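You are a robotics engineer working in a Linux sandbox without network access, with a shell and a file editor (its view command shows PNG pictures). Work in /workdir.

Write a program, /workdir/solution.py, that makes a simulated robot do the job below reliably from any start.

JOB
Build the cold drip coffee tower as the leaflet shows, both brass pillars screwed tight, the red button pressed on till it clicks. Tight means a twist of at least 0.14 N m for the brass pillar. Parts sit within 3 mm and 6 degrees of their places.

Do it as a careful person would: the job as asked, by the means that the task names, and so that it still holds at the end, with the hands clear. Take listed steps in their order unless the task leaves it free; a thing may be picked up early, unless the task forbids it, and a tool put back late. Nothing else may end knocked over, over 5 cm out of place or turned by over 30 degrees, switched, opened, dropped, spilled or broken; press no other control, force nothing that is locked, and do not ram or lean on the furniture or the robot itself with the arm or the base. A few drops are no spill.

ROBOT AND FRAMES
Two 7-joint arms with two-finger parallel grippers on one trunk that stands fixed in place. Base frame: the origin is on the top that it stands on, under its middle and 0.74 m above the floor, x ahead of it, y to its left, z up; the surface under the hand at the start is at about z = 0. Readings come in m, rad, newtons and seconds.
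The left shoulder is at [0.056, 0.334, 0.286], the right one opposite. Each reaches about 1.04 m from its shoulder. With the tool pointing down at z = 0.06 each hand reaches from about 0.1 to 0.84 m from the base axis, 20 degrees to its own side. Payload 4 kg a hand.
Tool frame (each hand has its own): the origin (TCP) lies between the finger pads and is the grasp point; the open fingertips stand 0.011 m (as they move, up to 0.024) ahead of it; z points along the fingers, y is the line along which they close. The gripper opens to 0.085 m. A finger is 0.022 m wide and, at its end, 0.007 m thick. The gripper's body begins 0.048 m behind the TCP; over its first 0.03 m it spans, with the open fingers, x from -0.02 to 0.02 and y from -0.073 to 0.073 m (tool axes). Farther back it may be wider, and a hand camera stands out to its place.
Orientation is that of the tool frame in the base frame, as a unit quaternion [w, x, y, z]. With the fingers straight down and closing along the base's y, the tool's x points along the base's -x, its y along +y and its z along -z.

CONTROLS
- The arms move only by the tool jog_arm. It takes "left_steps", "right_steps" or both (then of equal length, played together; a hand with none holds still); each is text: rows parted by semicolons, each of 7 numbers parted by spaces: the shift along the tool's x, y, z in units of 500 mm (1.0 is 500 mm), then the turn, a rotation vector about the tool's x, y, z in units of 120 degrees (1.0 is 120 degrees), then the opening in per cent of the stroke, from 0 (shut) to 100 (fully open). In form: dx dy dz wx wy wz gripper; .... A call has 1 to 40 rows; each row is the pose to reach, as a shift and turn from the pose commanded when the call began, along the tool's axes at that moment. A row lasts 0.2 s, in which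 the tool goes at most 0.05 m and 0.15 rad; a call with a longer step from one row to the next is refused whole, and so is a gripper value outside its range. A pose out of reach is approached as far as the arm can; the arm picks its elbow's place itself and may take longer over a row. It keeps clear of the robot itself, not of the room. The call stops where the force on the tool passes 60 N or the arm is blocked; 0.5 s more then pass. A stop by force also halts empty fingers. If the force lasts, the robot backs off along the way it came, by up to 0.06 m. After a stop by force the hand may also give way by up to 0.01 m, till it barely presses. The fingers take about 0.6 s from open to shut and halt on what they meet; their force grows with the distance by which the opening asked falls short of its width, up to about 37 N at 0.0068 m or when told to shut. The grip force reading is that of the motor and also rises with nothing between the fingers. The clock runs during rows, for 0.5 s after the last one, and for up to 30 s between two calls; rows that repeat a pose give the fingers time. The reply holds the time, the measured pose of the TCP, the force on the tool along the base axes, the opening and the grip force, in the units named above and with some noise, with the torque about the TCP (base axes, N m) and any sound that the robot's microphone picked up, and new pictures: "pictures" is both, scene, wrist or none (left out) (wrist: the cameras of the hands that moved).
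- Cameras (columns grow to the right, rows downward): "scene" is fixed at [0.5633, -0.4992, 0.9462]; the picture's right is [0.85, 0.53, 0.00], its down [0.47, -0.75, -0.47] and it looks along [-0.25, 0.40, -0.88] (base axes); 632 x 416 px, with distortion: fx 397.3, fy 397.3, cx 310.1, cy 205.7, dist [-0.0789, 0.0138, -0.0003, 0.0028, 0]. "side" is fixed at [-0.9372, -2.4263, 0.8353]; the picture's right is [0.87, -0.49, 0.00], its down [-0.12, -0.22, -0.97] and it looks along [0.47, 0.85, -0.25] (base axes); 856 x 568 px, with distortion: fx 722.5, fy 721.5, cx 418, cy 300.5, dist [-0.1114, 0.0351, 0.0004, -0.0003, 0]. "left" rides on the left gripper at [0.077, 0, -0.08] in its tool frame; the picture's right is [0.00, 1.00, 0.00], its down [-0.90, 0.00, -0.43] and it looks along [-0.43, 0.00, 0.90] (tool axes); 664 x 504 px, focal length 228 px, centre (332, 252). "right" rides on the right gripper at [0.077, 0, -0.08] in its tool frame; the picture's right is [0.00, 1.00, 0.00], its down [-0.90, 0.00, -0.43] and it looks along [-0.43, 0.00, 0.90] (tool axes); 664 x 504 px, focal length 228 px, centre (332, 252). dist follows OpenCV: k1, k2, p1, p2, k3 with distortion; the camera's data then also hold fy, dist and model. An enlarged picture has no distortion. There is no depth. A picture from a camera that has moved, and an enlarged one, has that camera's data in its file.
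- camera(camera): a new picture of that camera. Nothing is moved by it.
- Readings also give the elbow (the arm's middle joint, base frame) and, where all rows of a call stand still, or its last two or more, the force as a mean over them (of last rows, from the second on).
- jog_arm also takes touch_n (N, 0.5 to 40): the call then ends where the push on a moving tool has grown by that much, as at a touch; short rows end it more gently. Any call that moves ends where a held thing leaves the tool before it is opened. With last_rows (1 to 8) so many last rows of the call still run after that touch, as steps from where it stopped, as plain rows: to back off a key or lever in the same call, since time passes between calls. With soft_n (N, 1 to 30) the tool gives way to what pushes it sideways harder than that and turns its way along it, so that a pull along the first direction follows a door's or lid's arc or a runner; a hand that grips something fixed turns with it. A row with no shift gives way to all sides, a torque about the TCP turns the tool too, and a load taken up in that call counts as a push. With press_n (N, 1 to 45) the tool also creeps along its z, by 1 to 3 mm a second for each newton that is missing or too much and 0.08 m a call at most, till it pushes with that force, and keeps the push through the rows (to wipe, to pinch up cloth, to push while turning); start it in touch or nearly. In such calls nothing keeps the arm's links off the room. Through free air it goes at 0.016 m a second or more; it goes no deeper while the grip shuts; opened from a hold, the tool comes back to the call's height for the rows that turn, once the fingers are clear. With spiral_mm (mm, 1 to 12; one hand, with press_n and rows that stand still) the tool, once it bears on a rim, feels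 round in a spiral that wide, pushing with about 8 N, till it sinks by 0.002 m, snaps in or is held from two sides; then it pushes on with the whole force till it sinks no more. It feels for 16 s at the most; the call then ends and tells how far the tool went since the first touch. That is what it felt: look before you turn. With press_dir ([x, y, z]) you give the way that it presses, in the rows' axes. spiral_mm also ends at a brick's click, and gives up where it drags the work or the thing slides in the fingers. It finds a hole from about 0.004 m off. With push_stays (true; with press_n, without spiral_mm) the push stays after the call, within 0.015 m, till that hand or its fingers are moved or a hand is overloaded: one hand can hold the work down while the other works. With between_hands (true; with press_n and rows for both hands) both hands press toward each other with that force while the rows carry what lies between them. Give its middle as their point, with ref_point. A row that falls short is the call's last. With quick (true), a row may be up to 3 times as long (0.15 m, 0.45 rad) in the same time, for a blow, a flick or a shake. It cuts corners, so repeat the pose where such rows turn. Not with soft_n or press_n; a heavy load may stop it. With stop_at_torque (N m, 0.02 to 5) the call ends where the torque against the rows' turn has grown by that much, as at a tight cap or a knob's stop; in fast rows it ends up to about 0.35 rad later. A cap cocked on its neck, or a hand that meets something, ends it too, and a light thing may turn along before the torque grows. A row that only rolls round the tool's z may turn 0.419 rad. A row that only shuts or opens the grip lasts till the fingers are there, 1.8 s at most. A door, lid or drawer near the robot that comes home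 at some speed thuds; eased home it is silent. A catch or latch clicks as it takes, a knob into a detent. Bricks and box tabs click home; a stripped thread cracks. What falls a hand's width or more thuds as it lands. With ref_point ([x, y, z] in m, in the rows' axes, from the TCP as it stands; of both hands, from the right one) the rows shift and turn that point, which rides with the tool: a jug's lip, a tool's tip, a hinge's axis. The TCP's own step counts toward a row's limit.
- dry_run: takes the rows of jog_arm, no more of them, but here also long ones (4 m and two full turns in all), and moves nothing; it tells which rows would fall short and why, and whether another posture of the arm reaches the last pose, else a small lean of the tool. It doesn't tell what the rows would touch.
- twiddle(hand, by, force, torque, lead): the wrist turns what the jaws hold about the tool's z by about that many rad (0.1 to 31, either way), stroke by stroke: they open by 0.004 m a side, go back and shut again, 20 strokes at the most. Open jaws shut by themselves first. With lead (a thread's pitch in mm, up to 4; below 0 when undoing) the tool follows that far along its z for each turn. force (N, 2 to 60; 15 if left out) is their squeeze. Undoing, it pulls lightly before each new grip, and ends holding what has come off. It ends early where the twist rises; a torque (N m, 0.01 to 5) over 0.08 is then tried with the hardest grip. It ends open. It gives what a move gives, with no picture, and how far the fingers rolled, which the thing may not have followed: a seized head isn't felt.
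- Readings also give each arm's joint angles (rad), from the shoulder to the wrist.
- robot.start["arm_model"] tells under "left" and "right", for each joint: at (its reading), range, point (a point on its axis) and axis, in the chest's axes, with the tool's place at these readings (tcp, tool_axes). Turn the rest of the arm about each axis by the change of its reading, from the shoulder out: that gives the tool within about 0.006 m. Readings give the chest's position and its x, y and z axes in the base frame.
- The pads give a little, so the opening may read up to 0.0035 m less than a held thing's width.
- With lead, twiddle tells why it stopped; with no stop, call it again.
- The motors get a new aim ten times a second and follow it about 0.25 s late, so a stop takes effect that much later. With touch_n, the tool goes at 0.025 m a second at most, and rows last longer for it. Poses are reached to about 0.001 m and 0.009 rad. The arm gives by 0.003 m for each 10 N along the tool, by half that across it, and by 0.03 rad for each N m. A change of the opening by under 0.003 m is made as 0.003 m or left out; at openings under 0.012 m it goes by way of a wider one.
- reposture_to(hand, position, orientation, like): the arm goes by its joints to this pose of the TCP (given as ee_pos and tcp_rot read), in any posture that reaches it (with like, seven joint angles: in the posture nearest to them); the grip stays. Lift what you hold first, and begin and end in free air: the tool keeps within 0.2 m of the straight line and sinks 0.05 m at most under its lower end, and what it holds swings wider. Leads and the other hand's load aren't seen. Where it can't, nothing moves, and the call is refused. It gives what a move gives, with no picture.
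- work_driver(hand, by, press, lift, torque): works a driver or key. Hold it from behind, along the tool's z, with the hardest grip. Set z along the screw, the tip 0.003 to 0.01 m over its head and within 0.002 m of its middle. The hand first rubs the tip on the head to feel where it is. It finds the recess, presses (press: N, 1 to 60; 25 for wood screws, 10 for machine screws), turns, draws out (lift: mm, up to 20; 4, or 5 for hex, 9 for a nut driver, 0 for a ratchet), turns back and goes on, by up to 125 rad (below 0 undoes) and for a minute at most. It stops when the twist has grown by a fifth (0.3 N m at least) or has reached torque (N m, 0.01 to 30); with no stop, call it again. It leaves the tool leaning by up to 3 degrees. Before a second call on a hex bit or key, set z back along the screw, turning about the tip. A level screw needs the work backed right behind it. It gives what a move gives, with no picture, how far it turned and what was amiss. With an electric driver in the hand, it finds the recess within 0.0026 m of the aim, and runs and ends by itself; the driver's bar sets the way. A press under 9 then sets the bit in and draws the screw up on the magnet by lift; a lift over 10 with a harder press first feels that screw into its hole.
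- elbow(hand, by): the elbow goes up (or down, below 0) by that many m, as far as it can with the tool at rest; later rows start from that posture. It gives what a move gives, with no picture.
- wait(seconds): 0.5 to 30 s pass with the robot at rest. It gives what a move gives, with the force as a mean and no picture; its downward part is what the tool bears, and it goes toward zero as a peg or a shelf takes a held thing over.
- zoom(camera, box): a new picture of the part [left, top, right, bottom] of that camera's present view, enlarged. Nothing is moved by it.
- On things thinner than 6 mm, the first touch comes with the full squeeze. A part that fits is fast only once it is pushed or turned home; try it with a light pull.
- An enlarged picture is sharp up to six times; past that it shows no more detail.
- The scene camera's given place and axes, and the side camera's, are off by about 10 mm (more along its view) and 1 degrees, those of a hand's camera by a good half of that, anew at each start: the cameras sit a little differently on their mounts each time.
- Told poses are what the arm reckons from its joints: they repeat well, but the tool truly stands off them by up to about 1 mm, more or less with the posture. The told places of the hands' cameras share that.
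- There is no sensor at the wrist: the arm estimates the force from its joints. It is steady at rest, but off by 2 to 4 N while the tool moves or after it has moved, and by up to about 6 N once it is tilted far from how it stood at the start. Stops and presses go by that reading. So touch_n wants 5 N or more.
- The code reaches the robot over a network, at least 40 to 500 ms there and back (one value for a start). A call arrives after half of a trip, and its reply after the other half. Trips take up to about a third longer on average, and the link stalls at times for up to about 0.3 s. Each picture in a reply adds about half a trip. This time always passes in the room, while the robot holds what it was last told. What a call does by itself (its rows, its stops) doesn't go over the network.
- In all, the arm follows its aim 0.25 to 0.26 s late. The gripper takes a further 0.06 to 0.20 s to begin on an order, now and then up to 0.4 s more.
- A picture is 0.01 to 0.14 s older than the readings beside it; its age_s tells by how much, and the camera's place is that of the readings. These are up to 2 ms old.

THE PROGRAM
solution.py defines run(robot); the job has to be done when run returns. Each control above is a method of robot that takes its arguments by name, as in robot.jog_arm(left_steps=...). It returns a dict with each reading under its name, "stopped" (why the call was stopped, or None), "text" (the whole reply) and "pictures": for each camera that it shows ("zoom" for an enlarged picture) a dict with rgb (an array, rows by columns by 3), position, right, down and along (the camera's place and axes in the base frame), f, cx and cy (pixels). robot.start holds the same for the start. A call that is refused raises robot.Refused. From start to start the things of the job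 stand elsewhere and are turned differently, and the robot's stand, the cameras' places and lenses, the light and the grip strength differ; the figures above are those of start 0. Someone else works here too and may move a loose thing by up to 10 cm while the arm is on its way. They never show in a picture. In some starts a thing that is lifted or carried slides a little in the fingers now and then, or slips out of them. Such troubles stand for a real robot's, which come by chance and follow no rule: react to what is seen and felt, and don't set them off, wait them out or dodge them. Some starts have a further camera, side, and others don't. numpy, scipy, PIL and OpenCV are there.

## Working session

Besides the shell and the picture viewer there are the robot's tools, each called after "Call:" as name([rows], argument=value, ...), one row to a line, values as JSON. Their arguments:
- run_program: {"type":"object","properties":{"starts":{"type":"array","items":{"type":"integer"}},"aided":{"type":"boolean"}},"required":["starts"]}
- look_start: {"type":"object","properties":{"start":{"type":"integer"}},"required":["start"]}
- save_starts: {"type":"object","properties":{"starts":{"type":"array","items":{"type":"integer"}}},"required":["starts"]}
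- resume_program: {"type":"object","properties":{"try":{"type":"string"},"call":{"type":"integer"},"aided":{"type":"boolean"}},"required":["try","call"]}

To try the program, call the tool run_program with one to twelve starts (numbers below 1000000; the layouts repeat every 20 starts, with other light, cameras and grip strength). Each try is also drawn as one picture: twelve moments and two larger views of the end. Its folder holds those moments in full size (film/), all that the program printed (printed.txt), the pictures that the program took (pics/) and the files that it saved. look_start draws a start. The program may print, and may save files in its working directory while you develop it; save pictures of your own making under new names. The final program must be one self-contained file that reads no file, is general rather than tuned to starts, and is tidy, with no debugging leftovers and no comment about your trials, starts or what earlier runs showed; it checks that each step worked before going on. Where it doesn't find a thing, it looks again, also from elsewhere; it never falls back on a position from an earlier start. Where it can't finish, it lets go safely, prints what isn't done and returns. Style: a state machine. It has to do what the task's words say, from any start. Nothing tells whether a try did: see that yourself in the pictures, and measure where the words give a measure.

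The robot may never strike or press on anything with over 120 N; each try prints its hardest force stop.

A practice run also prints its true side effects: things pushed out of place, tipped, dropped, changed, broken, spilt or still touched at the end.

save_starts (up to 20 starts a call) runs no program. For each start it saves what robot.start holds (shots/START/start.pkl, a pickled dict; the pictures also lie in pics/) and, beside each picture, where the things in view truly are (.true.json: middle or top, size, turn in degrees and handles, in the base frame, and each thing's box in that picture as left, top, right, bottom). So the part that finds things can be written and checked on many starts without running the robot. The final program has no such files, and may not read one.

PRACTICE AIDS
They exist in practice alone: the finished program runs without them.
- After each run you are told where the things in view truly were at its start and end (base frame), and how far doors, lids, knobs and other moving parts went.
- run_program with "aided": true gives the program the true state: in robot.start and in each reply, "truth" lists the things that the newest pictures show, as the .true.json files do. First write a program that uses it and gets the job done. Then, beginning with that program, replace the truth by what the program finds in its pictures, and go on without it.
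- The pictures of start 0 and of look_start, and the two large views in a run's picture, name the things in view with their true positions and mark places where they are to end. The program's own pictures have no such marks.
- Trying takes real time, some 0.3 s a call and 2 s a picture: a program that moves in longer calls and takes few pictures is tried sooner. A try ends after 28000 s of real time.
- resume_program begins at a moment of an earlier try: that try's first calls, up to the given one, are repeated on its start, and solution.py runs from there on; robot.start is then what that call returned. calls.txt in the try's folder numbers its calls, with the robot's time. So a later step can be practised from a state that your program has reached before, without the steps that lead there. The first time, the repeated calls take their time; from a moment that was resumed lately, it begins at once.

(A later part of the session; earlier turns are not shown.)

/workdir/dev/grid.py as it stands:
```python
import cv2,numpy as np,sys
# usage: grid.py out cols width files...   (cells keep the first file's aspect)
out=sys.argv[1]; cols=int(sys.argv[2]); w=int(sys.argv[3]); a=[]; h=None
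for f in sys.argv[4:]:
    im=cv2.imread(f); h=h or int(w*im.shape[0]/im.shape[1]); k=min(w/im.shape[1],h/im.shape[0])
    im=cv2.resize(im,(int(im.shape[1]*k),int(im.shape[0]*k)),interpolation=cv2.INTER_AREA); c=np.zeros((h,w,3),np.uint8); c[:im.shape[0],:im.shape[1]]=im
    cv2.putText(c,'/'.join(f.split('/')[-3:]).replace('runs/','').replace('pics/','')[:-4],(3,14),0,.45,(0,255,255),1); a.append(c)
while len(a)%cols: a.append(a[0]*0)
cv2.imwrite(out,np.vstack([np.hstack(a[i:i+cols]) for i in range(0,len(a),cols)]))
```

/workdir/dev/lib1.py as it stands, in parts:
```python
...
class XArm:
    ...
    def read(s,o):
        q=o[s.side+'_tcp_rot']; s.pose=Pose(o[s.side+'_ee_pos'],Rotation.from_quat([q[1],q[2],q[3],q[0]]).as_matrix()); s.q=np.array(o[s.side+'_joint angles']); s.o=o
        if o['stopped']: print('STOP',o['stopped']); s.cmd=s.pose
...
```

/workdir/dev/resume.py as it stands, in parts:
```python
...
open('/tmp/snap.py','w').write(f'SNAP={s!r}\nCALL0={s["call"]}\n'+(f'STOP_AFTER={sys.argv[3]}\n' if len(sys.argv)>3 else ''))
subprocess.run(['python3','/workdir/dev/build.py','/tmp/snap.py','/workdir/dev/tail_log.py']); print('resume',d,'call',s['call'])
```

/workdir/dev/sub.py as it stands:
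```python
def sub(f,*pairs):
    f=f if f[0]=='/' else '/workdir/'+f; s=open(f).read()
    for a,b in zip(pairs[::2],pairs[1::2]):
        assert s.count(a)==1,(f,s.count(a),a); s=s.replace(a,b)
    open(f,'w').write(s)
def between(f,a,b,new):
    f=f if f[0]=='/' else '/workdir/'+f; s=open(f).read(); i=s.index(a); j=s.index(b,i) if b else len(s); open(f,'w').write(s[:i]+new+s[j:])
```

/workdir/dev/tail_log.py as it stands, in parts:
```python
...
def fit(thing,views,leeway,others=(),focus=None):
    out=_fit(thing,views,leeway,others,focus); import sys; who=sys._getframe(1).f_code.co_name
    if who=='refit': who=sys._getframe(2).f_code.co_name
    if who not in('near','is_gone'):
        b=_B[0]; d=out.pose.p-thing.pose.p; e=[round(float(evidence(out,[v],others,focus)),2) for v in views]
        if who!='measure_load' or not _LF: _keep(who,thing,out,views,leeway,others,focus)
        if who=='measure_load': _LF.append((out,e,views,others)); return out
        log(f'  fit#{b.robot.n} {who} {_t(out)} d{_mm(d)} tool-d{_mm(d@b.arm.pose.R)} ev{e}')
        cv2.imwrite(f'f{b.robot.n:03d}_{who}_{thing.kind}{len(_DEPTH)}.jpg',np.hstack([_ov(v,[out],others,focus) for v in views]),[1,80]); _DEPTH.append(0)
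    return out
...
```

Call:
run_program(starts=[81,82,83,84,85,86,87,88,89], aided=true)

```text
start 81: the program ran to its end; ended at 115 s after 45 calls; force stops 0; side effects: drip coaster is still touched; picture: runs/024_start81/film.png
truly, at the start (base frame, m): drip tower base middle [0.234, 0.001, 0.061], turned -59.0 degrees; cork coaster middle [0.185, 0.171, 0.021], turned -93.0 degrees; glass carafe middle [0.366, -0.406, 0.036], turned 98.0 degrees; carafe collar middle [0.359, -0.161, 0.015], turned 116.0 degrees; walnut deck middle [0.259, 0.327, 0.02], turned -93.0 degrees; walnut deck middle [0.349, 0.322, 0.02], turned -93.0 degrees; pillar finial middle [0.296, 0.214, 0.019], turned -124.0 degrees; pillar finial middle [0.347, -0.064, 0.011], turned -91.0 degrees; amber coffee chamber middle [0.023, -0.111, 0.026], turned -158.0 degrees; stem filter middle [0.284, -0.24, 0.03], turned 29.0 degrees; drip spreader middle [0.456, -0.286, 0.007], turned 88.0 degrees; drip valve seat middle [0.348, -0.319, 0.028], turned -159.0 degrees; valve rod middle [0.315, -0.387, 0.05], turned -90.0 degrees; blue water tank middle [0.093, -0.428, 0.023], turned 116.0 degrees; tank lid middle [0.157, -0.331, 0.016], turned 65.0 degrees; brass pillar middle [0.347, 0.202, 0.051], turned -93.0 degrees
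truly, at the end (base frame, m): drip tower base middle [0.234, 0.001, 0.061], turned -59.0 degrees; cork coaster middle [0.185, 0.171, 0.061], turned -93.0 degrees; glass carafe middle [0.366, -0.406, 0.036], turned 98.0 degrees; carafe collar middle [0.359, -0.161, 0.015], turned 116.0 degrees; walnut deck middle [0.259, 0.327, 0.02], turned -93.0 degrees; walnut deck middle [0.349, 0.322, 0.02], turned -93.0 degrees; pillar finial middle [0.296, 0.214, 0.019], turned -124.0 degrees; pillar finial middle [0.347, -0.064, 0.011], turned -91.0 degrees; amber coffee chamber middle [0.023, -0.111, 0.026], turned -158.0 degrees; stem filter middle [0.284, -0.24, 0.03], turned 29.0 degrees; drip spreader middle [0.456, -0.286, 0.007], turned 88.0 degrees; drip valve seat middle [0.348, -0.319, 0.028], turned -159.0 degrees; valve rod middle [0.315, -0.387, 0.05], turned -90.0 degrees; blue water tank middle [0.093, -0.428, 0.023], turned 116.0 degrees; tank lid middle [0.157, -0.331, 0.016], turned 65.0 degrees; brass pillar middle [0.347, 0.202, 0.051], turned -93.0 degrees

  File "solution.py", line 1905, in run
    following = getattr(self, state.name.lower())()
  File "solution.py", line 2400, in f
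    o=g(b)
  File "solution.py", line 2336, in f
    try: o=g(b)
           ~^^^
  File "solution.py", line 2003, in carry
    lookout.measure_load(arm)
    ~~~~~~~~~~~~~~~~~~~~^^^^^
  File "solution.py", line 2306, in ml
    cv2.imwrite(f'f{N:03d}_load_{n.kind}.jpg',np.hstack([_ov(v,[n],_LF[0][3]) for v in _LF[0][2]]),[1,80]); return o
                                                                                       ~~~^^^
IndexError: list index out of range

start 82: the program ran to its end; ended at 108 s after 46 calls; force stops 0; side effects: drip coaster is still touched; picture: runs/024_start82/film.png
truly, at the start (base frame, m): drip tower base middle [0.189, 0.051, 0.061], turned 2.0 degrees; cork coaster middle [0.181, 0.209, 0.021], turned -89.0 degrees; glass carafe middle [0.083, -0.099, 0.028], turned -94.0 degrees; carafe collar middle [0.513, -0.304, 0.007], turned -132.0 degrees; walnut deck middle [0.242, 0.37, 0.02], turned -89.0 degrees; walnut deck middle [0.332, 0.372, 0.02], turned -89.0 degrees; pillar finial middle [0.265, 0.251, 0.019], turned -89.0 degrees; pillar finial middle [0.183, 0.384, 0.019], turned 156.0 degrees; amber coffee chamber middle [0.346, -0.012, 0.026], turned 117.0 degrees; stem filter middle [0.295, -0.187, 0.03], turned -90.0 degrees; drip spreader middle [0.363, -0.162, 0.015], turned 104.0 degrees; drip valve seat middle [0.259, -0.279, 0.028], turned 144.0 degrees; valve rod middle [0.315, -0.337, 0.05], turned -90.0 degrees; blue water tank middle [0.119, -0.22, 0.023], turned -158.0 degrees; tank lid middle [0.375, -0.381, 0.015], turned 101.0 degrees; brass pillar middle [0.34, 0.253, 0.051], turned -89.0 degrees
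truly, at the end (base frame, m): drip tower base middle [0.189, 0.051, 0.061], turned 2.0 degrees; cork coaster middle [0.181, 0.208, 0.062], turned -88.0 degrees; glass carafe middle [0.083, -0.099, 0.028], turned -94.0 degrees; carafe collar middle [0.513, -0.304, 0.007], turned -132.0 degrees; walnut deck middle [0.242, 0.37, 0.02], turned -89.0 degrees; walnut deck middle [0.332, 0.372, 0.02], turned -89.0 degrees; pillar finial middle [0.265, 0.251, 0.019], turned -89.0 degrees; pillar finial middle [0.183, 0.384, 0.019], turned 156.0 degrees; amber coffee chamber middle [0.346, -0.012, 0.026], turned 117.0 degrees; stem filter middle [0.295, -0.187, 0.03], turned -90.0 degrees; drip spreader middle [0.363, -0.162, 0.015], turned 104.0 degrees; drip valve seat middle [0.259, -0.279, 0.028], turned 144.0 degrees; valve rod middle [0.315, -0.337, 0.05], turned -90.0 degrees; blue water tank middle [0.119, -0.22, 0.023], turned -158.0 degrees; tank lid middle [0.375, -0.381, 0.015], turned 101.0 degrees; brass pillar middle [0.34, 0.253, 0.051], turned -89.0 degrees

  File "solution.py", line 1905, in run
    following = getattr(self, state.name.lower())()
  File "solution.py", line 2400, in f
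    o=g(b)
  File "solution.py", line 2336, in f
    try: o=g(b)
           ~^^^
  File "solution.py", line 2003, in carry
    lookout.measure_load(arm)
    ~~~~~~~~~~~~~~~~~~~~^^^^^
  File "solution.py", line 2306, in ml
    cv2.imwrite(f'f{N:03d}_load_{n.kind}.jpg',np.hstack([_ov(v,[n],_LF[0][3]) for v in _LF[0][2]]),[1,80]); return o
                                                                                       ~~~^^^
IndexError: list index out of range

start 83: the program ran to its end; ended at 79 s after 44 calls; force stops 0; side effects: drip coaster is still touched; picture: runs/024_start83/film.png
truly, at the start (base frame, m): drip tower base middle [0.29, 0.065, 0.061], turned -31.0 degrees; cork coaster middle [0.31, 0.21, 0.021], turned -90.0 degrees; glass carafe middle [0.258, -0.245, 0.034], turned 170.0 degrees; carafe collar middle [0.399, -0.098, 0.015], turned 39.0 degrees; walnut deck middle [0.375, 0.37, 0.02], turned -90.0 degrees; walnut deck middle [0.465, 0.37, 0.02], turned -90.0 degrees; pillar finial middle [0.395, 0.25, 0.019], turned -90.0 degrees; pillar finial middle [0.123, 0.171, 0.011], turned -97.0 degrees; amber coffee chamber middle [0.479, -0.308, 0.034], turned -156.0 degrees; stem filter middle [0.395, -0.187, 0.03], turned -90.0 degrees; drip spreader middle [0.458, 0.106, 0.007], turned 88.0 degrees; drip valve seat middle [0.216, -0.079, 0.02], turned 119.0 degrees; valve rod middle [0.415, -0.337, 0.05], turned -90.0 degrees; blue water tank middle [0.305, -0.37, 0.029], turned 114.0 degrees; tank lid middle [0.586, -0.224, 0.01], turned 59.0 degrees; brass pillar middle [0.47, 0.25, 0.051], turned -90.0 degrees
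truly, at the end (base frame, m): drip tower base middle [0.29, 0.065, 0.061], turned -31.0 degrees; cork coaster middle [0.31, 0.21, 0.061], turned -90.0 degrees; glass carafe middle [0.258, -0.245, 0.034], turned 170.0 degrees; carafe collar middle [0.399, -0.098, 0.015], turned 39.0 degrees; walnut deck middle [0.375, 0.37, 0.02], turned -90.0 degrees; walnut deck middle [0.465, 0.37, 0.02], turned -90.0 degrees; pillar finial middle [0.395, 0.25, 0.019], turned -90.0 degrees; pillar finial middle [0.123, 0.171, 0.011], turned -97.0 degrees; amber coffee chamber middle [0.479, -0.308, 0.034], turned -156.0 degrees; stem filter middle [0.395, -0.187, 0.03], turned -90.0 degrees; drip spreader middle [0.458, 0.106, 0.007], turned 88.0 degrees; drip valve seat middle [0.216, -0.079, 0.02], turned 119.0 degrees; valve rod middle [0.415, -0.337, 0.05], turned -90.0 degrees; blue water tank middle [0.305, -0.37, 0.029], turned 114.0 degrees; tank lid middle [0.586, -0.224, 0.01], turned 59.0 degrees; brass pillar middle [0.47, 0.25, 0.051], turned -90.0 degrees

  File "solution.py", line 1905, in run
    following = getattr(self, state.name.lower())()
  File "solution.py", line 2400, in f
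    o=g(b)
  File "solution.py", line 2336, in f
    try: o=g(b)
           ~^^^
  File "solution.py", line 2003, in carry
    lookout.measure_load(arm)
    ~~~~~~~~~~~~~~~~~~~~^^^^^
  File "solution.py", line 2306, in ml
    cv2.imwrite(f'f{N:03d}_load_{n.kind}.jpg',np.hstack([_ov(v,[n],_LF[0][3]) for v in _LF[0][2]]),[1,80]); return o
                                                                                       ~~~^^^
IndexError: list index out of range

start 84: the program ran to its end; ended at 82 s after 40 calls; force stops 0; side effects: drip coaster is still touched; picture: runs/024_start84/film.png
truly, at the start (base frame, m): drip tower base middle [0.208, 0.102, 0.061], turned 20.0 degrees; cork coaster middle [0.21, 0.26, 0.021], turned -90.0 degrees; glass carafe middle [0.132, -0.015, 0.028], turned 172.0 degrees; carafe collar middle [0.338, -0.024, 0.015], turned -28.0 degrees; walnut deck middle [0.275, 0.42, 0.02], turned -90.0 degrees; walnut deck middle [0.365, 0.42, 0.02], turned -90.0 degrees; pillar finial middle [0.295, 0.3, 0.019], turned -90.0 degrees; pillar finial middle [0.442, 0.435, 0.011], turned 69.0 degrees; amber coffee chamber middle [0.216, -0.407, 0.026], turned -122.0 degrees; stem filter middle [0.27, -0.193, 0.03], turned 107.0 degrees; drip spreader middle [0.553, -0.266, 0.007], turned 168.0 degrees; drip valve seat middle [0.359, -0.222, 0.028], turned -46.0 degrees; valve rod middle [0.315, -0.287, 0.05], turned -90.0 degrees; blue water tank middle [0.2, -0.14, 0.031], turned 162.0 degrees; tank lid middle [0.354, 0.161, 0.01], turned -164.0 degrees; brass pillar middle [0.37, 0.3, 0.051], turned -90.0 degrees
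truly, at the end (base frame, m): drip tower base middle [0.208, 0.102, 0.061], turned 20.0 degrees; cork coaster middle [0.21, 0.26, 0.06], turned -90.0 degrees; glass carafe middle [0.132, -0.015, 0.028], turned 172.0 degrees; carafe collar middle [0.338, -0.024, 0.015], turned -28.0 degrees; walnut deck middle [0.275, 0.42, 0.02], turned -90.0 degrees; walnut deck middle [0.365, 0.42, 0.02], turned -90.0 degrees; pillar finial middle [0.295, 0.3, 0.019], turned -90.0 degrees; pillar finial middle [0.442, 0.435, 0.011], turned 69.0 degrees; amber coffee chamber middle [0.216, -0.407, 0.026], turned -122.0 degrees; stem filter middle [0.27, -0.193, 0.03], turned 107.0 degrees; drip spreader middle [0.553, -0.266, 0.007], turned 168.0 degrees; drip valve seat middle [0.359, -0.222, 0.028], turned -46.0 degrees; valve rod middle [0.315, -0.287, 0.05], turned -90.0 degrees; blue water tank middle [0.2, -0.14, 0.031], turned 162.0 degrees; tank lid middle [0.354, 0.161, 0.01], turned -164.0 degrees; brass pillar middle [0.37, 0.3, 0.051], turned -90.0 degrees

  File "solution.py", line 1905, in run
    following = getattr(self, state.name.lower())()
  File "solution.py", line 2400, in f
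    o=g(b)
  File "solution.py", line 2336, in f
    try: o=g(b)
           ~^^^
  File "solution.py", line 2003, in carry
    lookout.measure_load(arm)
    ~~~~~~~~~~~~~~~~~~~~^^^^^
  File "solution.py", line 2306, in ml
    cv2.imwrite(f'f{N:03d}_load_{n.kind}.jpg',np.hstack([_ov(v,[n],_LF[0][3]) for v in _LF[0][2]]),[1,80]); return o
                                                                                       ~~~^^^
IndexError: list index out of range

start 85: the program ran to its end; ended at 74 s after 40 calls; force stops 0; side effects: drip coaster is still touched; picture: runs/024_start85/film.png
truly, at the start (base frame, m): drip tower base middle [0.29, 0.088, 0.061], turned -15.0 degrees; cork coaster middle [0.31, 0.21, 0.021], turned -90.0 degrees; glass carafe middle [0.272, -0.056, 0.033], turned 63.0 degrees; carafe collar middle [0.356, -0.02, 0.007], turned -60.0 degrees; walnut deck middle [0.375, 0.37, 0.02], turned -90.0 degrees; walnut deck middle [0.465, 0.37, 0.02], turned -90.0 degrees; pillar finial middle [0.4, 0.26, 0.019], turned 5.0 degrees; pillar finial middle [0.486, 0.104, 0.011], turned -58.0 degrees; amber coffee chamber middle [0.245, -0.405, 0.026], turned -89.0 degrees; stem filter middle [0.404, -0.231, 0.03], turned 85.0 degrees; drip spreader middle [0.479, -0.347, 0.015], turned -104.0 degrees; drip valve seat middle [0.195, -0.156, 0.02], turned 115.0 degrees; valve rod middle [0.415, -0.337, 0.05], turned -90.0 degrees; blue water tank middle [0.342, -0.313, 0.031], turned -113.0 degrees; tank lid middle [0.454, -0.006, 0.01], turned -129.0 degrees; brass pillar middle [0.47, 0.25, 0.051], turned -90.0 degrees
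truly, at the end (base frame, m): drip tower base middle [0.29, 0.088, 0.061], turned -15.0 degrees; cork coaster middle [0.31, 0.21, 0.061], turned -90.0 degrees; glass carafe middle [0.272, -0.056, 0.033], turned 63.0 degrees; carafe collar middle [0.356, -0.02, 0.007], turned -60.0 degrees; walnut deck middle [0.375, 0.37, 0.02], turned -90.0 degrees; walnut deck middle [0.465, 0.37, 0.02], turned -90.0 degrees; pillar finial middle [0.4, 0.26, 0.019], turned 5.0 degrees; pillar finial middle [0.486, 0.104, 0.011], turned -58.0 degrees; amber coffee chamber middle [0.245, -0.405, 0.026], turned -89.0 degrees; stem filter middle [0.404, -0.231, 0.03], turned 85.0 degrees; drip spreader middle [0.479, -0.347, 0.015], turned -104.0 degrees; drip valve seat middle [0.195, -0.156, 0.02], turned 115.0 degrees; valve rod middle [0.415, -0.337, 0.05], turned -90.0 degrees; blue water tank middle [0.342, -0.313, 0.031], turned -113.0 degrees; tank lid middle [0.454, -0.006, 0.01], turned -129.0 degrees; brass pillar middle [0.47, 0.25, 0.051], turned -90.0 degrees

  File "solution.py", line 1905, in run
    following = getattr(self, state.name.lower())()
  File "solution.py", line 2400, in f
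    o=g(b)
  File "solution.py", line 2336, in f
    try: o=g(b)
           ~^^^
  File "solution.py", line 2003, in carry
    lookout.measure_load(arm)
    ~~~~~~~~~~~~~~~~~~~~^^^^^
  File "solution.py", line 2306, in ml
    cv2.imwrite(f'f{N:03d}_load_{n.kind}.jpg',np.hstack([_ov(v,[n],_LF[0][3]) for v in _LF[0][2]]),[1,80]); return o
                                                                                       ~~~^^^
IndexError: list index out of range

start 86: the program ran to its end; ended at 95 s after 43 calls; force stops 0; side effects: drip coaster is still touched; picture: runs/024_start86/film.png
truly, at the start (base frame, m): drip tower base middle [0.282, 0.109, 0.061], turned -24.0 degrees; cork coaster middle [0.26, 0.26, 0.021], turned -90.0 degrees; glass carafe middle [0.109, 0.205, 0.028], turned 137.0 degrees; carafe collar middle [0.243, -0.122, 0.015], turned -107.0 degrees; walnut deck middle [0.325, 0.42, 0.02], turned -90.0 degrees; walnut deck middle [0.415, 0.42, 0.02], turned -90.0 degrees; pillar finial middle [0.343, 0.319, 0.019], turned 12.0 degrees; pillar finial middle [0.269, 0.354, 0.019], turned 179.0 degrees; amber coffee chamber middle [0.276, -0.252, 0.034], turned 78.0 degrees; stem filter middle [0.325, -0.169, 0.03], turned 75.0 degrees; drip spreader middle [0.553, -0.191, 0.007], turned 42.0 degrees; drip valve seat middle [0.081, -0.138, 0.02], turned -43.0 degrees; valve rod middle [0.365, -0.287, 0.05], turned -90.0 degrees; blue water tank middle [0.291, -0.368, 0.023], turned -92.0 degrees; tank lid middle [0.452, -0.313, 0.015], turned 129.0 degrees; brass pillar middle [0.42, 0.3, 0.051], turned -90.0 degrees
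truly, at the end (base frame, m): drip tower base middle [0.282, 0.109, 0.061], turned -24.0 degrees; cork coaster middle [0.26, 0.259, 0.06], turned -90.0 degrees; glass carafe middle [0.109, 0.205, 0.028], turned 137.0 degrees; carafe collar middle [0.243, -0.122, 0.015], turned -107.0 degrees; walnut deck middle [0.325, 0.42, 0.02], turned -90.0 degrees; walnut deck middle [0.415, 0.42, 0.02], turned -90.0 degrees; pillar finial middle [0.343, 0.319, 0.019], turned 11.0 degrees; pillar finial middle [0.269, 0.354, 0.019], turned 179.0 degrees; amber coffee chamber middle [0.276, -0.252, 0.034], turned 78.0 degrees; stem filter middle [0.325, -0.169, 0.03], turned 75.0 degrees; drip spreader middle [0.553, -0.191, 0.007], turned 42.0 degrees; drip valve seat middle [0.081, -0.138, 0.02], turned -43.0 degrees; valve rod middle [0.365, -0.287, 0.05], turned -90.0 degrees; blue water tank middle [0.291, -0.368, 0.023], turned -92.0 degrees; tank lid middle [0.452, -0.313, 0.015], turned 129.0 degrees; brass pillar middle [0.42, 0.3, 0.051], turned -90.0 degrees

  File "solution.py", line 1905, in run
    following = getattr(self, state.name.lower())()
  File "solution.py", line 2400, in f
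    o=g(b)
  File "solution.py", line 2336, in f
    try: o=g(b)
           ~^^^
  File "solution.py", line 2003, in carry
    lookout.measure_load(arm)
    ~~~~~~~~~~~~~~~~~~~~^^^^^
  File "solution.py", line 2306, in ml
    cv2.imwrite(f'f{N:03d}_load_{n.kind}.jpg',np.hstack([_ov(v,[n],_LF[0][3]) for v in _LF[0][2]]),[1,80]); return o
                                                                                       ~~~^^^
IndexError: list index out of range

start 87: the program ran to its end; ended at 75 s after 40 calls; force stops 0; side effects: drip coaster is still touched; picture: runs/024_start87/film.png
truly, at the start (base frame, m): drip tower base middle [0.317, 0.058, 0.061], turned -96.0 degrees; cork coaster middle [0.288, 0.213, 0.021], turned -92.0 degrees; glass carafe middle [0.395, -0.082, 0.036], turned -166.0 degrees; carafe collar middle [0.47, -0.32, 0.015], turned -14.0 degrees; walnut deck middle [0.36, 0.371, 0.02], turned -92.0 degrees; walnut deck middle [0.449, 0.367, 0.02], turned -92.0 degrees; pillar finial middle [0.375, 0.25, 0.019], turned -92.0 degrees; pillar finial middle [0.234, 0.016, 0.011], turned -157.0 degrees; amber coffee chamber middle [0.455, -0.243, 0.034], turned -13.0 degrees; stem filter middle [0.378, -0.23, 0.03], turned -151.0 degrees; drip spreader middle [0.472, -0.11, 0.015], turned -90.0 degrees; drip valve seat middle [0.581, -0.29, 0.02], turned -27.0 degrees; valve rod middle [0.415, -0.337, 0.05], turned -90.0 degrees; blue water tank middle [0.194, -0.246, 0.023], turned 173.0 degrees; tank lid middle [0.395, -0.47, 0.01], turned 89.0 degrees; brass pillar middle [0.45, 0.247, 0.051], turned -92.0 degrees
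truly, at the end (base frame, m): drip tower base middle [0.317, 0.058, 0.061], turned -96.0 degrees; cork coaster middle [0.288, 0.213, 0.061], turned -92.0 degrees; glass carafe middle [0.395, -0.082, 0.036], turned -166.0 degrees; carafe collar middle [0.47, -0.32, 0.015], turned -14.0 degrees; walnut deck middle [0.36, 0.371, 0.02], turned -92.0 degrees; walnut deck middle [0.449, 0.367, 0.02], turned -92.0 degrees; pillar finial middle [0.375, 0.25, 0.019], turned -92.0 degrees; pillar finial middle [0.234, 0.016, 0.011], turned -157.0 degrees; amber coffee chamber middle [0.455, -0.243, 0.034], turned -13.0 degrees; stem filter middle [0.378, -0.23, 0.03], turned -151.0 degrees; drip spreader middle [0.472, -0.11, 0.015], turned -90.0 degrees; drip valve seat middle [0.581, -0.29, 0.02], turned -27.0 degrees; valve rod middle [0.415, -0.337, 0.05], turned -90.0 degrees; blue water tank middle [0.194, -0.246, 0.023], turned 173.0 degrees; tank lid middle [0.395, -0.47, 0.01], turned 89.0 degrees; brass pillar middle [0.45, 0.247, 0.051], turned -92.0 degrees

  File "solution.py", line 1905, in run
    following = getattr(self, state.name.lower())()
  File "solution.py", line 2400, in f
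    o=g(b)
  File "solution.py", line 2336, in f
    try: o=g(b)
           ~^^^
  File "solution.py", line 2003, in carry
    lookout.measure_load(arm)
    ~~~~~~~~~~~~~~~~~~~~^^^^^
  File "solution.py", line 2306, in ml
    cv2.imwrite(f'f{N:03d}_load_{n.kind}.jpg',np.hstack([_ov(v,[n],_LF[0][3]) for v in _LF[0][2]]),[1,80]); return o
                                                                                       ~~~^^^
IndexError: list index out of range

start 88: the program ran to its end; ended at 95 s after 63 calls; force stops 0; side effects: drip deck is still touched; picture: runs/024_start88/film.png
truly, at the start (base frame, m): drip tower base middle [0.238, 0.03, 0.061], turned 4.0 degrees; cork coaster middle [0.26, 0.21, 0.021], turned -90.0 degrees; glass carafe middle [0.38, -0.025, 0.028], turned 114.0 degrees; carafe collar middle [0.235, -0.101, 0.015], turned 175.0 degrees; walnut deck middle [0.325, 0.37, 0.02], turned -90.0 degrees; walnut deck middle [0.415, 0.37, 0.02], turned -90.0 degrees; pillar finial middle [0.37, 0.265, 0.019], turned -70.0 degrees; pillar finial middle [0.542, 0.388, 0.011], turned -110.0 degrees; amber coffee chamber middle [0.271, -0.435, 0.026], turned 72.0 degrees; stem filter middle [0.345, -0.187, 0.03], turned -90.0 degrees; drip spreader middle [0.275, -0.193, 0.015], turned -112.0 degrees; drip valve seat middle [0.173, -0.269, 0.02], turned -173.0 degrees; valve rod middle [0.365, -0.337, 0.05], turned -90.0 degrees; blue water tank middle [0.097, -0.062, 0.023], turned 27.0 degrees; tank lid middle [0.542, -0.324, 0.01], turned 145.0 degrees; brass pillar middle [0.42, 0.25, 0.051], turned -90.0 degrees
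truly, at the end (base frame, m): drip tower base middle [0.238, 0.03, 0.061], turned 4.0 degrees; cork coaster middle [0.262, 0.207, 0.021], turned -89.0 degrees; glass carafe middle [0.38, -0.025, 0.028], turned 114.0 degrees; carafe collar middle [0.235, -0.101, 0.015], turned 175.0 degrees; walnut deck middle [0.325, 0.37, 0.06], turned -90.0 degrees; walnut deck middle [0.415, 0.37, 0.02], turned -90.0 degrees; pillar finial middle [0.37, 0.265, 0.019], turned -70.0 degrees; pillar finial middle [0.542, 0.388, 0.011], turned -110.0 degrees; amber coffee chamber middle [0.271, -0.435, 0.026], turned 72.0 degrees; stem filter middle [0.345, -0.187, 0.03], turned -90.0 degrees; drip spreader middle [0.275, -0.193, 0.015], turned -112.0 degrees; drip valve seat middle [0.173, -0.269, 0.02], turned -173.0 degrees; valve rod middle [0.365, -0.337, 0.05], turned -90.0 degrees; blue water tank middle [0.097, -0.062, 0.023], turned 27.0 degrees; tank lid middle [0.542, -0.324, 0.01], turned 145.0 degrees; brass pillar middle [0.42, 0.25, 0.051], turned -90.0 degrees
coaster, pick: the coaster slipped out of the fingers
coaster, recover: the coaster slipped out of the fingers
coaster, approach: neither hand can get at it
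coaster, approach: neither hand can get at it
coaster, approach: neither hand can get at it
coaster, approach: neither hand can get at it

  File "solution.py", line 1905, in run
    following = getattr(self, state.name.lower())()
  File "solution.py", line 2400, in f
    o=g(b)
  File "solution.py", line 2336, in f
    try: o=g(b)
           ~^^^
  File "solution.py", line 2003, in carry
    lookout.measure_load(arm)
    ~~~~~~~~~~~~~~~~~~~~^^^^^
  File "solution.py", line 2306, in ml
    cv2.imwrite(f'f{N:03d}_load_{n.kind}.jpg',np.hstack([_ov(v,[n],_LF[0][3]) for v in _LF[0][2]]),[1,80]); return o
                                                                                       ~~~^^^
IndexError: list index out of range

start 89: the program ran to its end; ended at 110 s after 43 calls; force stops 0; side effects: drip coaster is still touched; picture: runs/024_start89/film.png
truly, at the start (base frame, m): drip tower base middle [0.324, 0.043, 0.061], turned -6.0 degrees; cork coaster middle [0.294, 0.223, 0.021], turned -92.0 degrees; glass carafe middle [0.377, -0.079, 0.036], turned -9.0 degrees; carafe collar middle [0.457, 0.129, 0.007], turned 72.0 degrees; walnut deck middle [0.363, 0.381, 0.02], turned -92.0 degrees; walnut deck middle [0.453, 0.378, 0.02], turned -92.0 degrees; pillar finial middle [0.409, 0.264, 0.019], turned -20.0 degrees; pillar finial middle [0.261, -0.04, 0.011], turned 58.0 degrees; amber coffee chamber middle [0.31, -0.195, 0.034], turned -90.0 degrees; stem filter middle [0.395, -0.187, 0.03], turned -90.0 degrees; drip spreader middle [0.301, -0.119, 0.015], turned -178.0 degrees; drip valve seat middle [0.109, -0.111, 0.02], turned 77.0 degrees; valve rod middle [0.415, -0.337, 0.05], turned -90.0 degrees; blue water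 tank middle [0.465, -0.427, 0.023], turned 115.0 degrees; tank lid middle [0.506, -0.311, 0.017], turned 56.0 degrees; brass pillar middle [0.455, 0.258, 0.051], turned -92.0 degrees
truly, at the end (base frame, m): drip tower base middle [0.324, 0.043, 0.061], turned -6.0 degrees; cork coaster middle [0.293, 0.222, 0.06], turned -92.0 degrees; glass carafe middle [0.377, -0.079, 0.036], turned -9.0 degrees; carafe collar middle [0.457, 0.129, 0.007], turned 72.0 degrees; walnut deck middle [0.363, 0.381, 0.02], turned -92.0 degrees; walnut deck middle [0.453, 0.378, 0.02], turned -92.0 degrees; pillar finial middle [0.409, 0.264, 0.019], turned -20.0 degrees; pillar finial middle [0.261, -0.04, 0.011], turned 58.0 degrees; amber coffee chamber middle [0.31, -0.195, 0.034], turned -90.0 degrees; stem filter middle [0.395, -0.187, 0.03], turned -90.0 degrees; drip spreader middle [0.301, -0.119, 0.015], turned -178.0 degrees; drip valve seat middle [0.109, -0.111, 0.02], turned 77.0 degrees; valve rod middle [0.415, -0.337, 0.05], turned -90.0 degrees; blue water tank middle [0.465, -0.427, 0.023], turned 115.0 degrees; tank lid middle [0.506, -0.311, 0.017], turned 56.0 degrees; brass pillar middle [0.455, 0.258, 0.051], turned -92.0 degrees

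  File "solution.py", line 1905, in run
    following = getattr(self, state.name.lower())()
  File "solution.py", line 2400, in f
    o=g(b)
  File "solution.py", line 2336, in f
    try: o=g(b)
           ~^^^
  File "solution.py", line 2003, in carry
    lookout.measure_load(arm)
    ~~~~~~~~~~~~~~~~~~~~^^^^^
  File "solution.py", line 2306, in ml
    cv2.imwrite(f'f{N:03d}_load_{n.kind}.jpg',np.hstack([_ov(v,[n],_LF[0][3]) for v in _LF[0][2]]),[1,80]); return o
                                                                                       ~~~^^^
IndexError: list index out of range
```

```bash
cd /workdir; python3 - <<'E'
exec(open('/workdir/dev/sub.py').read())
sub('dev/tail_log.py',"    if who=='refit': who=sys._getframe(2).f_code.co_name\n","    if who=='refit': who=sys._getframe(2).f_code.co_name\n    if who=='fit_load': who='measure_load'\n")
E
grep -A32 '== approach coaster' runs/024_start88/log.txt | head -36 | cut -c1-200; python3 dev/grid.py dev/t.png 2 700 $(ls runs/024_start88/pics/*.png | sort -V | tail -8 | head -4)
```

```text
== approach coaster right #28 t24.6 real218 cpu46 mb299
  #30 t63.3 elbow {'hand': 'right', 'by': 0.049247590110844675} p[ 238.1 -198.7  184.4] F[-2.0, 0.2, -2.9] w85.1 g0.1 
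  plan left yaw 40 open 82 q [-0.13  0.18 -0.51  2.29 -0.05  0.78  2.11]
locate coaster left #31 t66.1 real265 cpu47 mb299
  fit#33 refind coaster[259.7 209.7  16. ] lean[0. 0.] d[ 0.  -0.6 -0. ] tool-d[ 0.3 -0.5  0.1] ev[0.83]
  near 0.83 coaster[259.7 209.7  15.9] lean[0. 0.]
pick coaster left #33 t66.1 real269 cpu47 mb299
  fit#35 measure_part coaster[259.9 209.3  15.9] lean[0. 0.] d[ 0.3 -0.4 -0.1] tool-d[ 0.1 -0.5  0.1] ev[0.81]
  #37 t70.2 jog_arm {'touch_n': 12} p[260.5 209.7  39.3] F[1.4, 2.7, 0.5] w82.5 g0.0 
  #39 t73.2 jog_arm {} p[260.6 210.   79.6] F[1.5, 0.9, -0.1] w66.0 g0.1  GRIPDIP 19.6->0.1
  DROP coaster #39 pick row 1 at [260.6 210.   79.6]
  !! Slip the coaster slipped out of the fingers
recover coaster left #39 t73.2 real284 cpu47 mb299
  !! Slip the coaster slipped out of the fingers
recover coaster left #40 t74.8 real286 cpu47 mb299
search coaster left #42 t76.6 real289 cpu47 mb299
  TRUTH [((262, 207, 21), 0, -89.0)]
  search coaster 0.68 coaster[261.4 206.5  25.7] lean[ 0.1 -0.1] [3s]
== approach coaster left #47 t76.6 real302 cpu50 mb299
  !! Trouble neither hand can get at it
recover coaster left #47 t76.6 real302 cpu51 mb299
== approach coaster left #49 t82.0 real308 cpu51 mb299
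  !! Trouble neither hand can get at it
recover coaster left #49 t82.0 real308 cpu51 mb299
== approach coaster left #51 t83.7 real310 cpu51 mb299
  !! Trouble neither hand can get at it
recover coaster left #51 t83.7 real310 cpu51 mb299
== approach coaster left #53 t85.4 real313 cpu51 mb299
  !! Trouble neither hand can get at it
OUTCOME coaster FAILED [((262, 207, 21), 0, -89.0)]
== approach lower deck left #53 t85.4 real313 cpu51 mb299
  plan left yaw 90 open 84 q [-0.36  0.15 -0.23  2.28  0.05  0.71  1.67]
locate lower deck left #54 t88.7 real317 cpu52 mb299
  fit#56 refind deck[324.7 369.6  15.9] lean[0. 0.] yaw 89.8 d[-0.4 -0.7 -0.1] tool-d[0.7 0.3 0.1] ev[0.75]
  near 0.75 deck[324.7 369.6  15.9] lean[0. 0.] yaw 89.8
pick lower deck left #56 t88.7 real321 cpu52 mb299
```

View /workdir/dev/t.png

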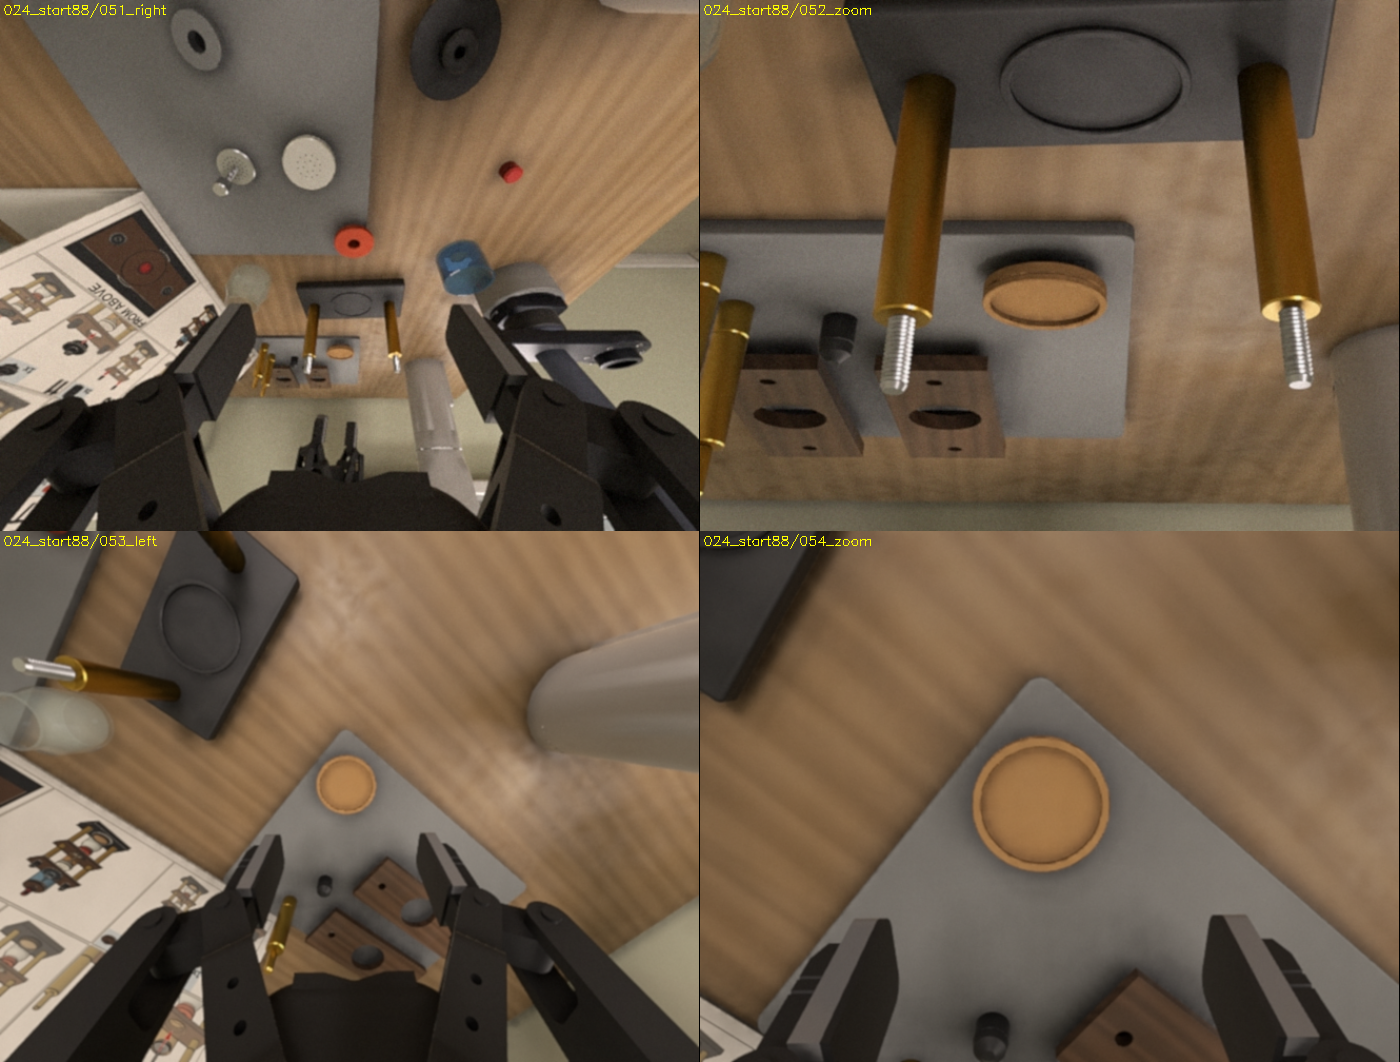

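```bash
cd /workdir && ls && ls src dev && wc -l src/*
```

```text
dev
pics
runs
shots
solution.py
src
start0
dev:
ba.py
build.py
common.py
dims.py
dims2.py
ev.sh
ex_base.py
fits.py
grid.py
grip.pkl
grip_ba.py
grip_ba2.py
he.pkl
kin0.py
lay.png
lay.py
lay2.py
leaf_a.png
leaf_b.png
leaf_c.png
leaflet.png
lg.sh
lib0.py
lib1.py
mock.py
mock_all.py
mounts.pkl
resume.py
scenes0.png
scenes1.png
show_head.py
side.py
stat.py
stitch.py
sub.py
svchk.py
t.png
t2.png
t3.png
t_base.py
t_col.py
t_det.py
t_det2.py
t_det3.py
t_he.py
t_he2.py
t_hold.py
t_leaf.py
t_parts.py
t_parts2.py
tail_drop.py
tail_log.py
tail_survey.py
why.py

src:
a_geometry.py
b_chain.py
c_shapes.py
c_sparts.py
d_vision.py
e_fit.py
f_search.py
g_arm.py
h_room.py
i_steps.py
j_scene.py
k_plans.py
l_lookout.py
m_job.py
   112 src/a_geometry.py
   100 src/b_chain.py
   222 src/c_shapes.py
    60 src/c_sparts.py
   204 src/d_vision.py
   123 src/e_fit.py
   173 src/f_search.py
   176 src/g_arm.py
   144 src/h_room.py
    74 src/i_steps.py
    98 src/j_scene.py
   121 src/k_plans.py
   265 src/l_lookout.py
   362 src/m_job.py
  2234 total
```

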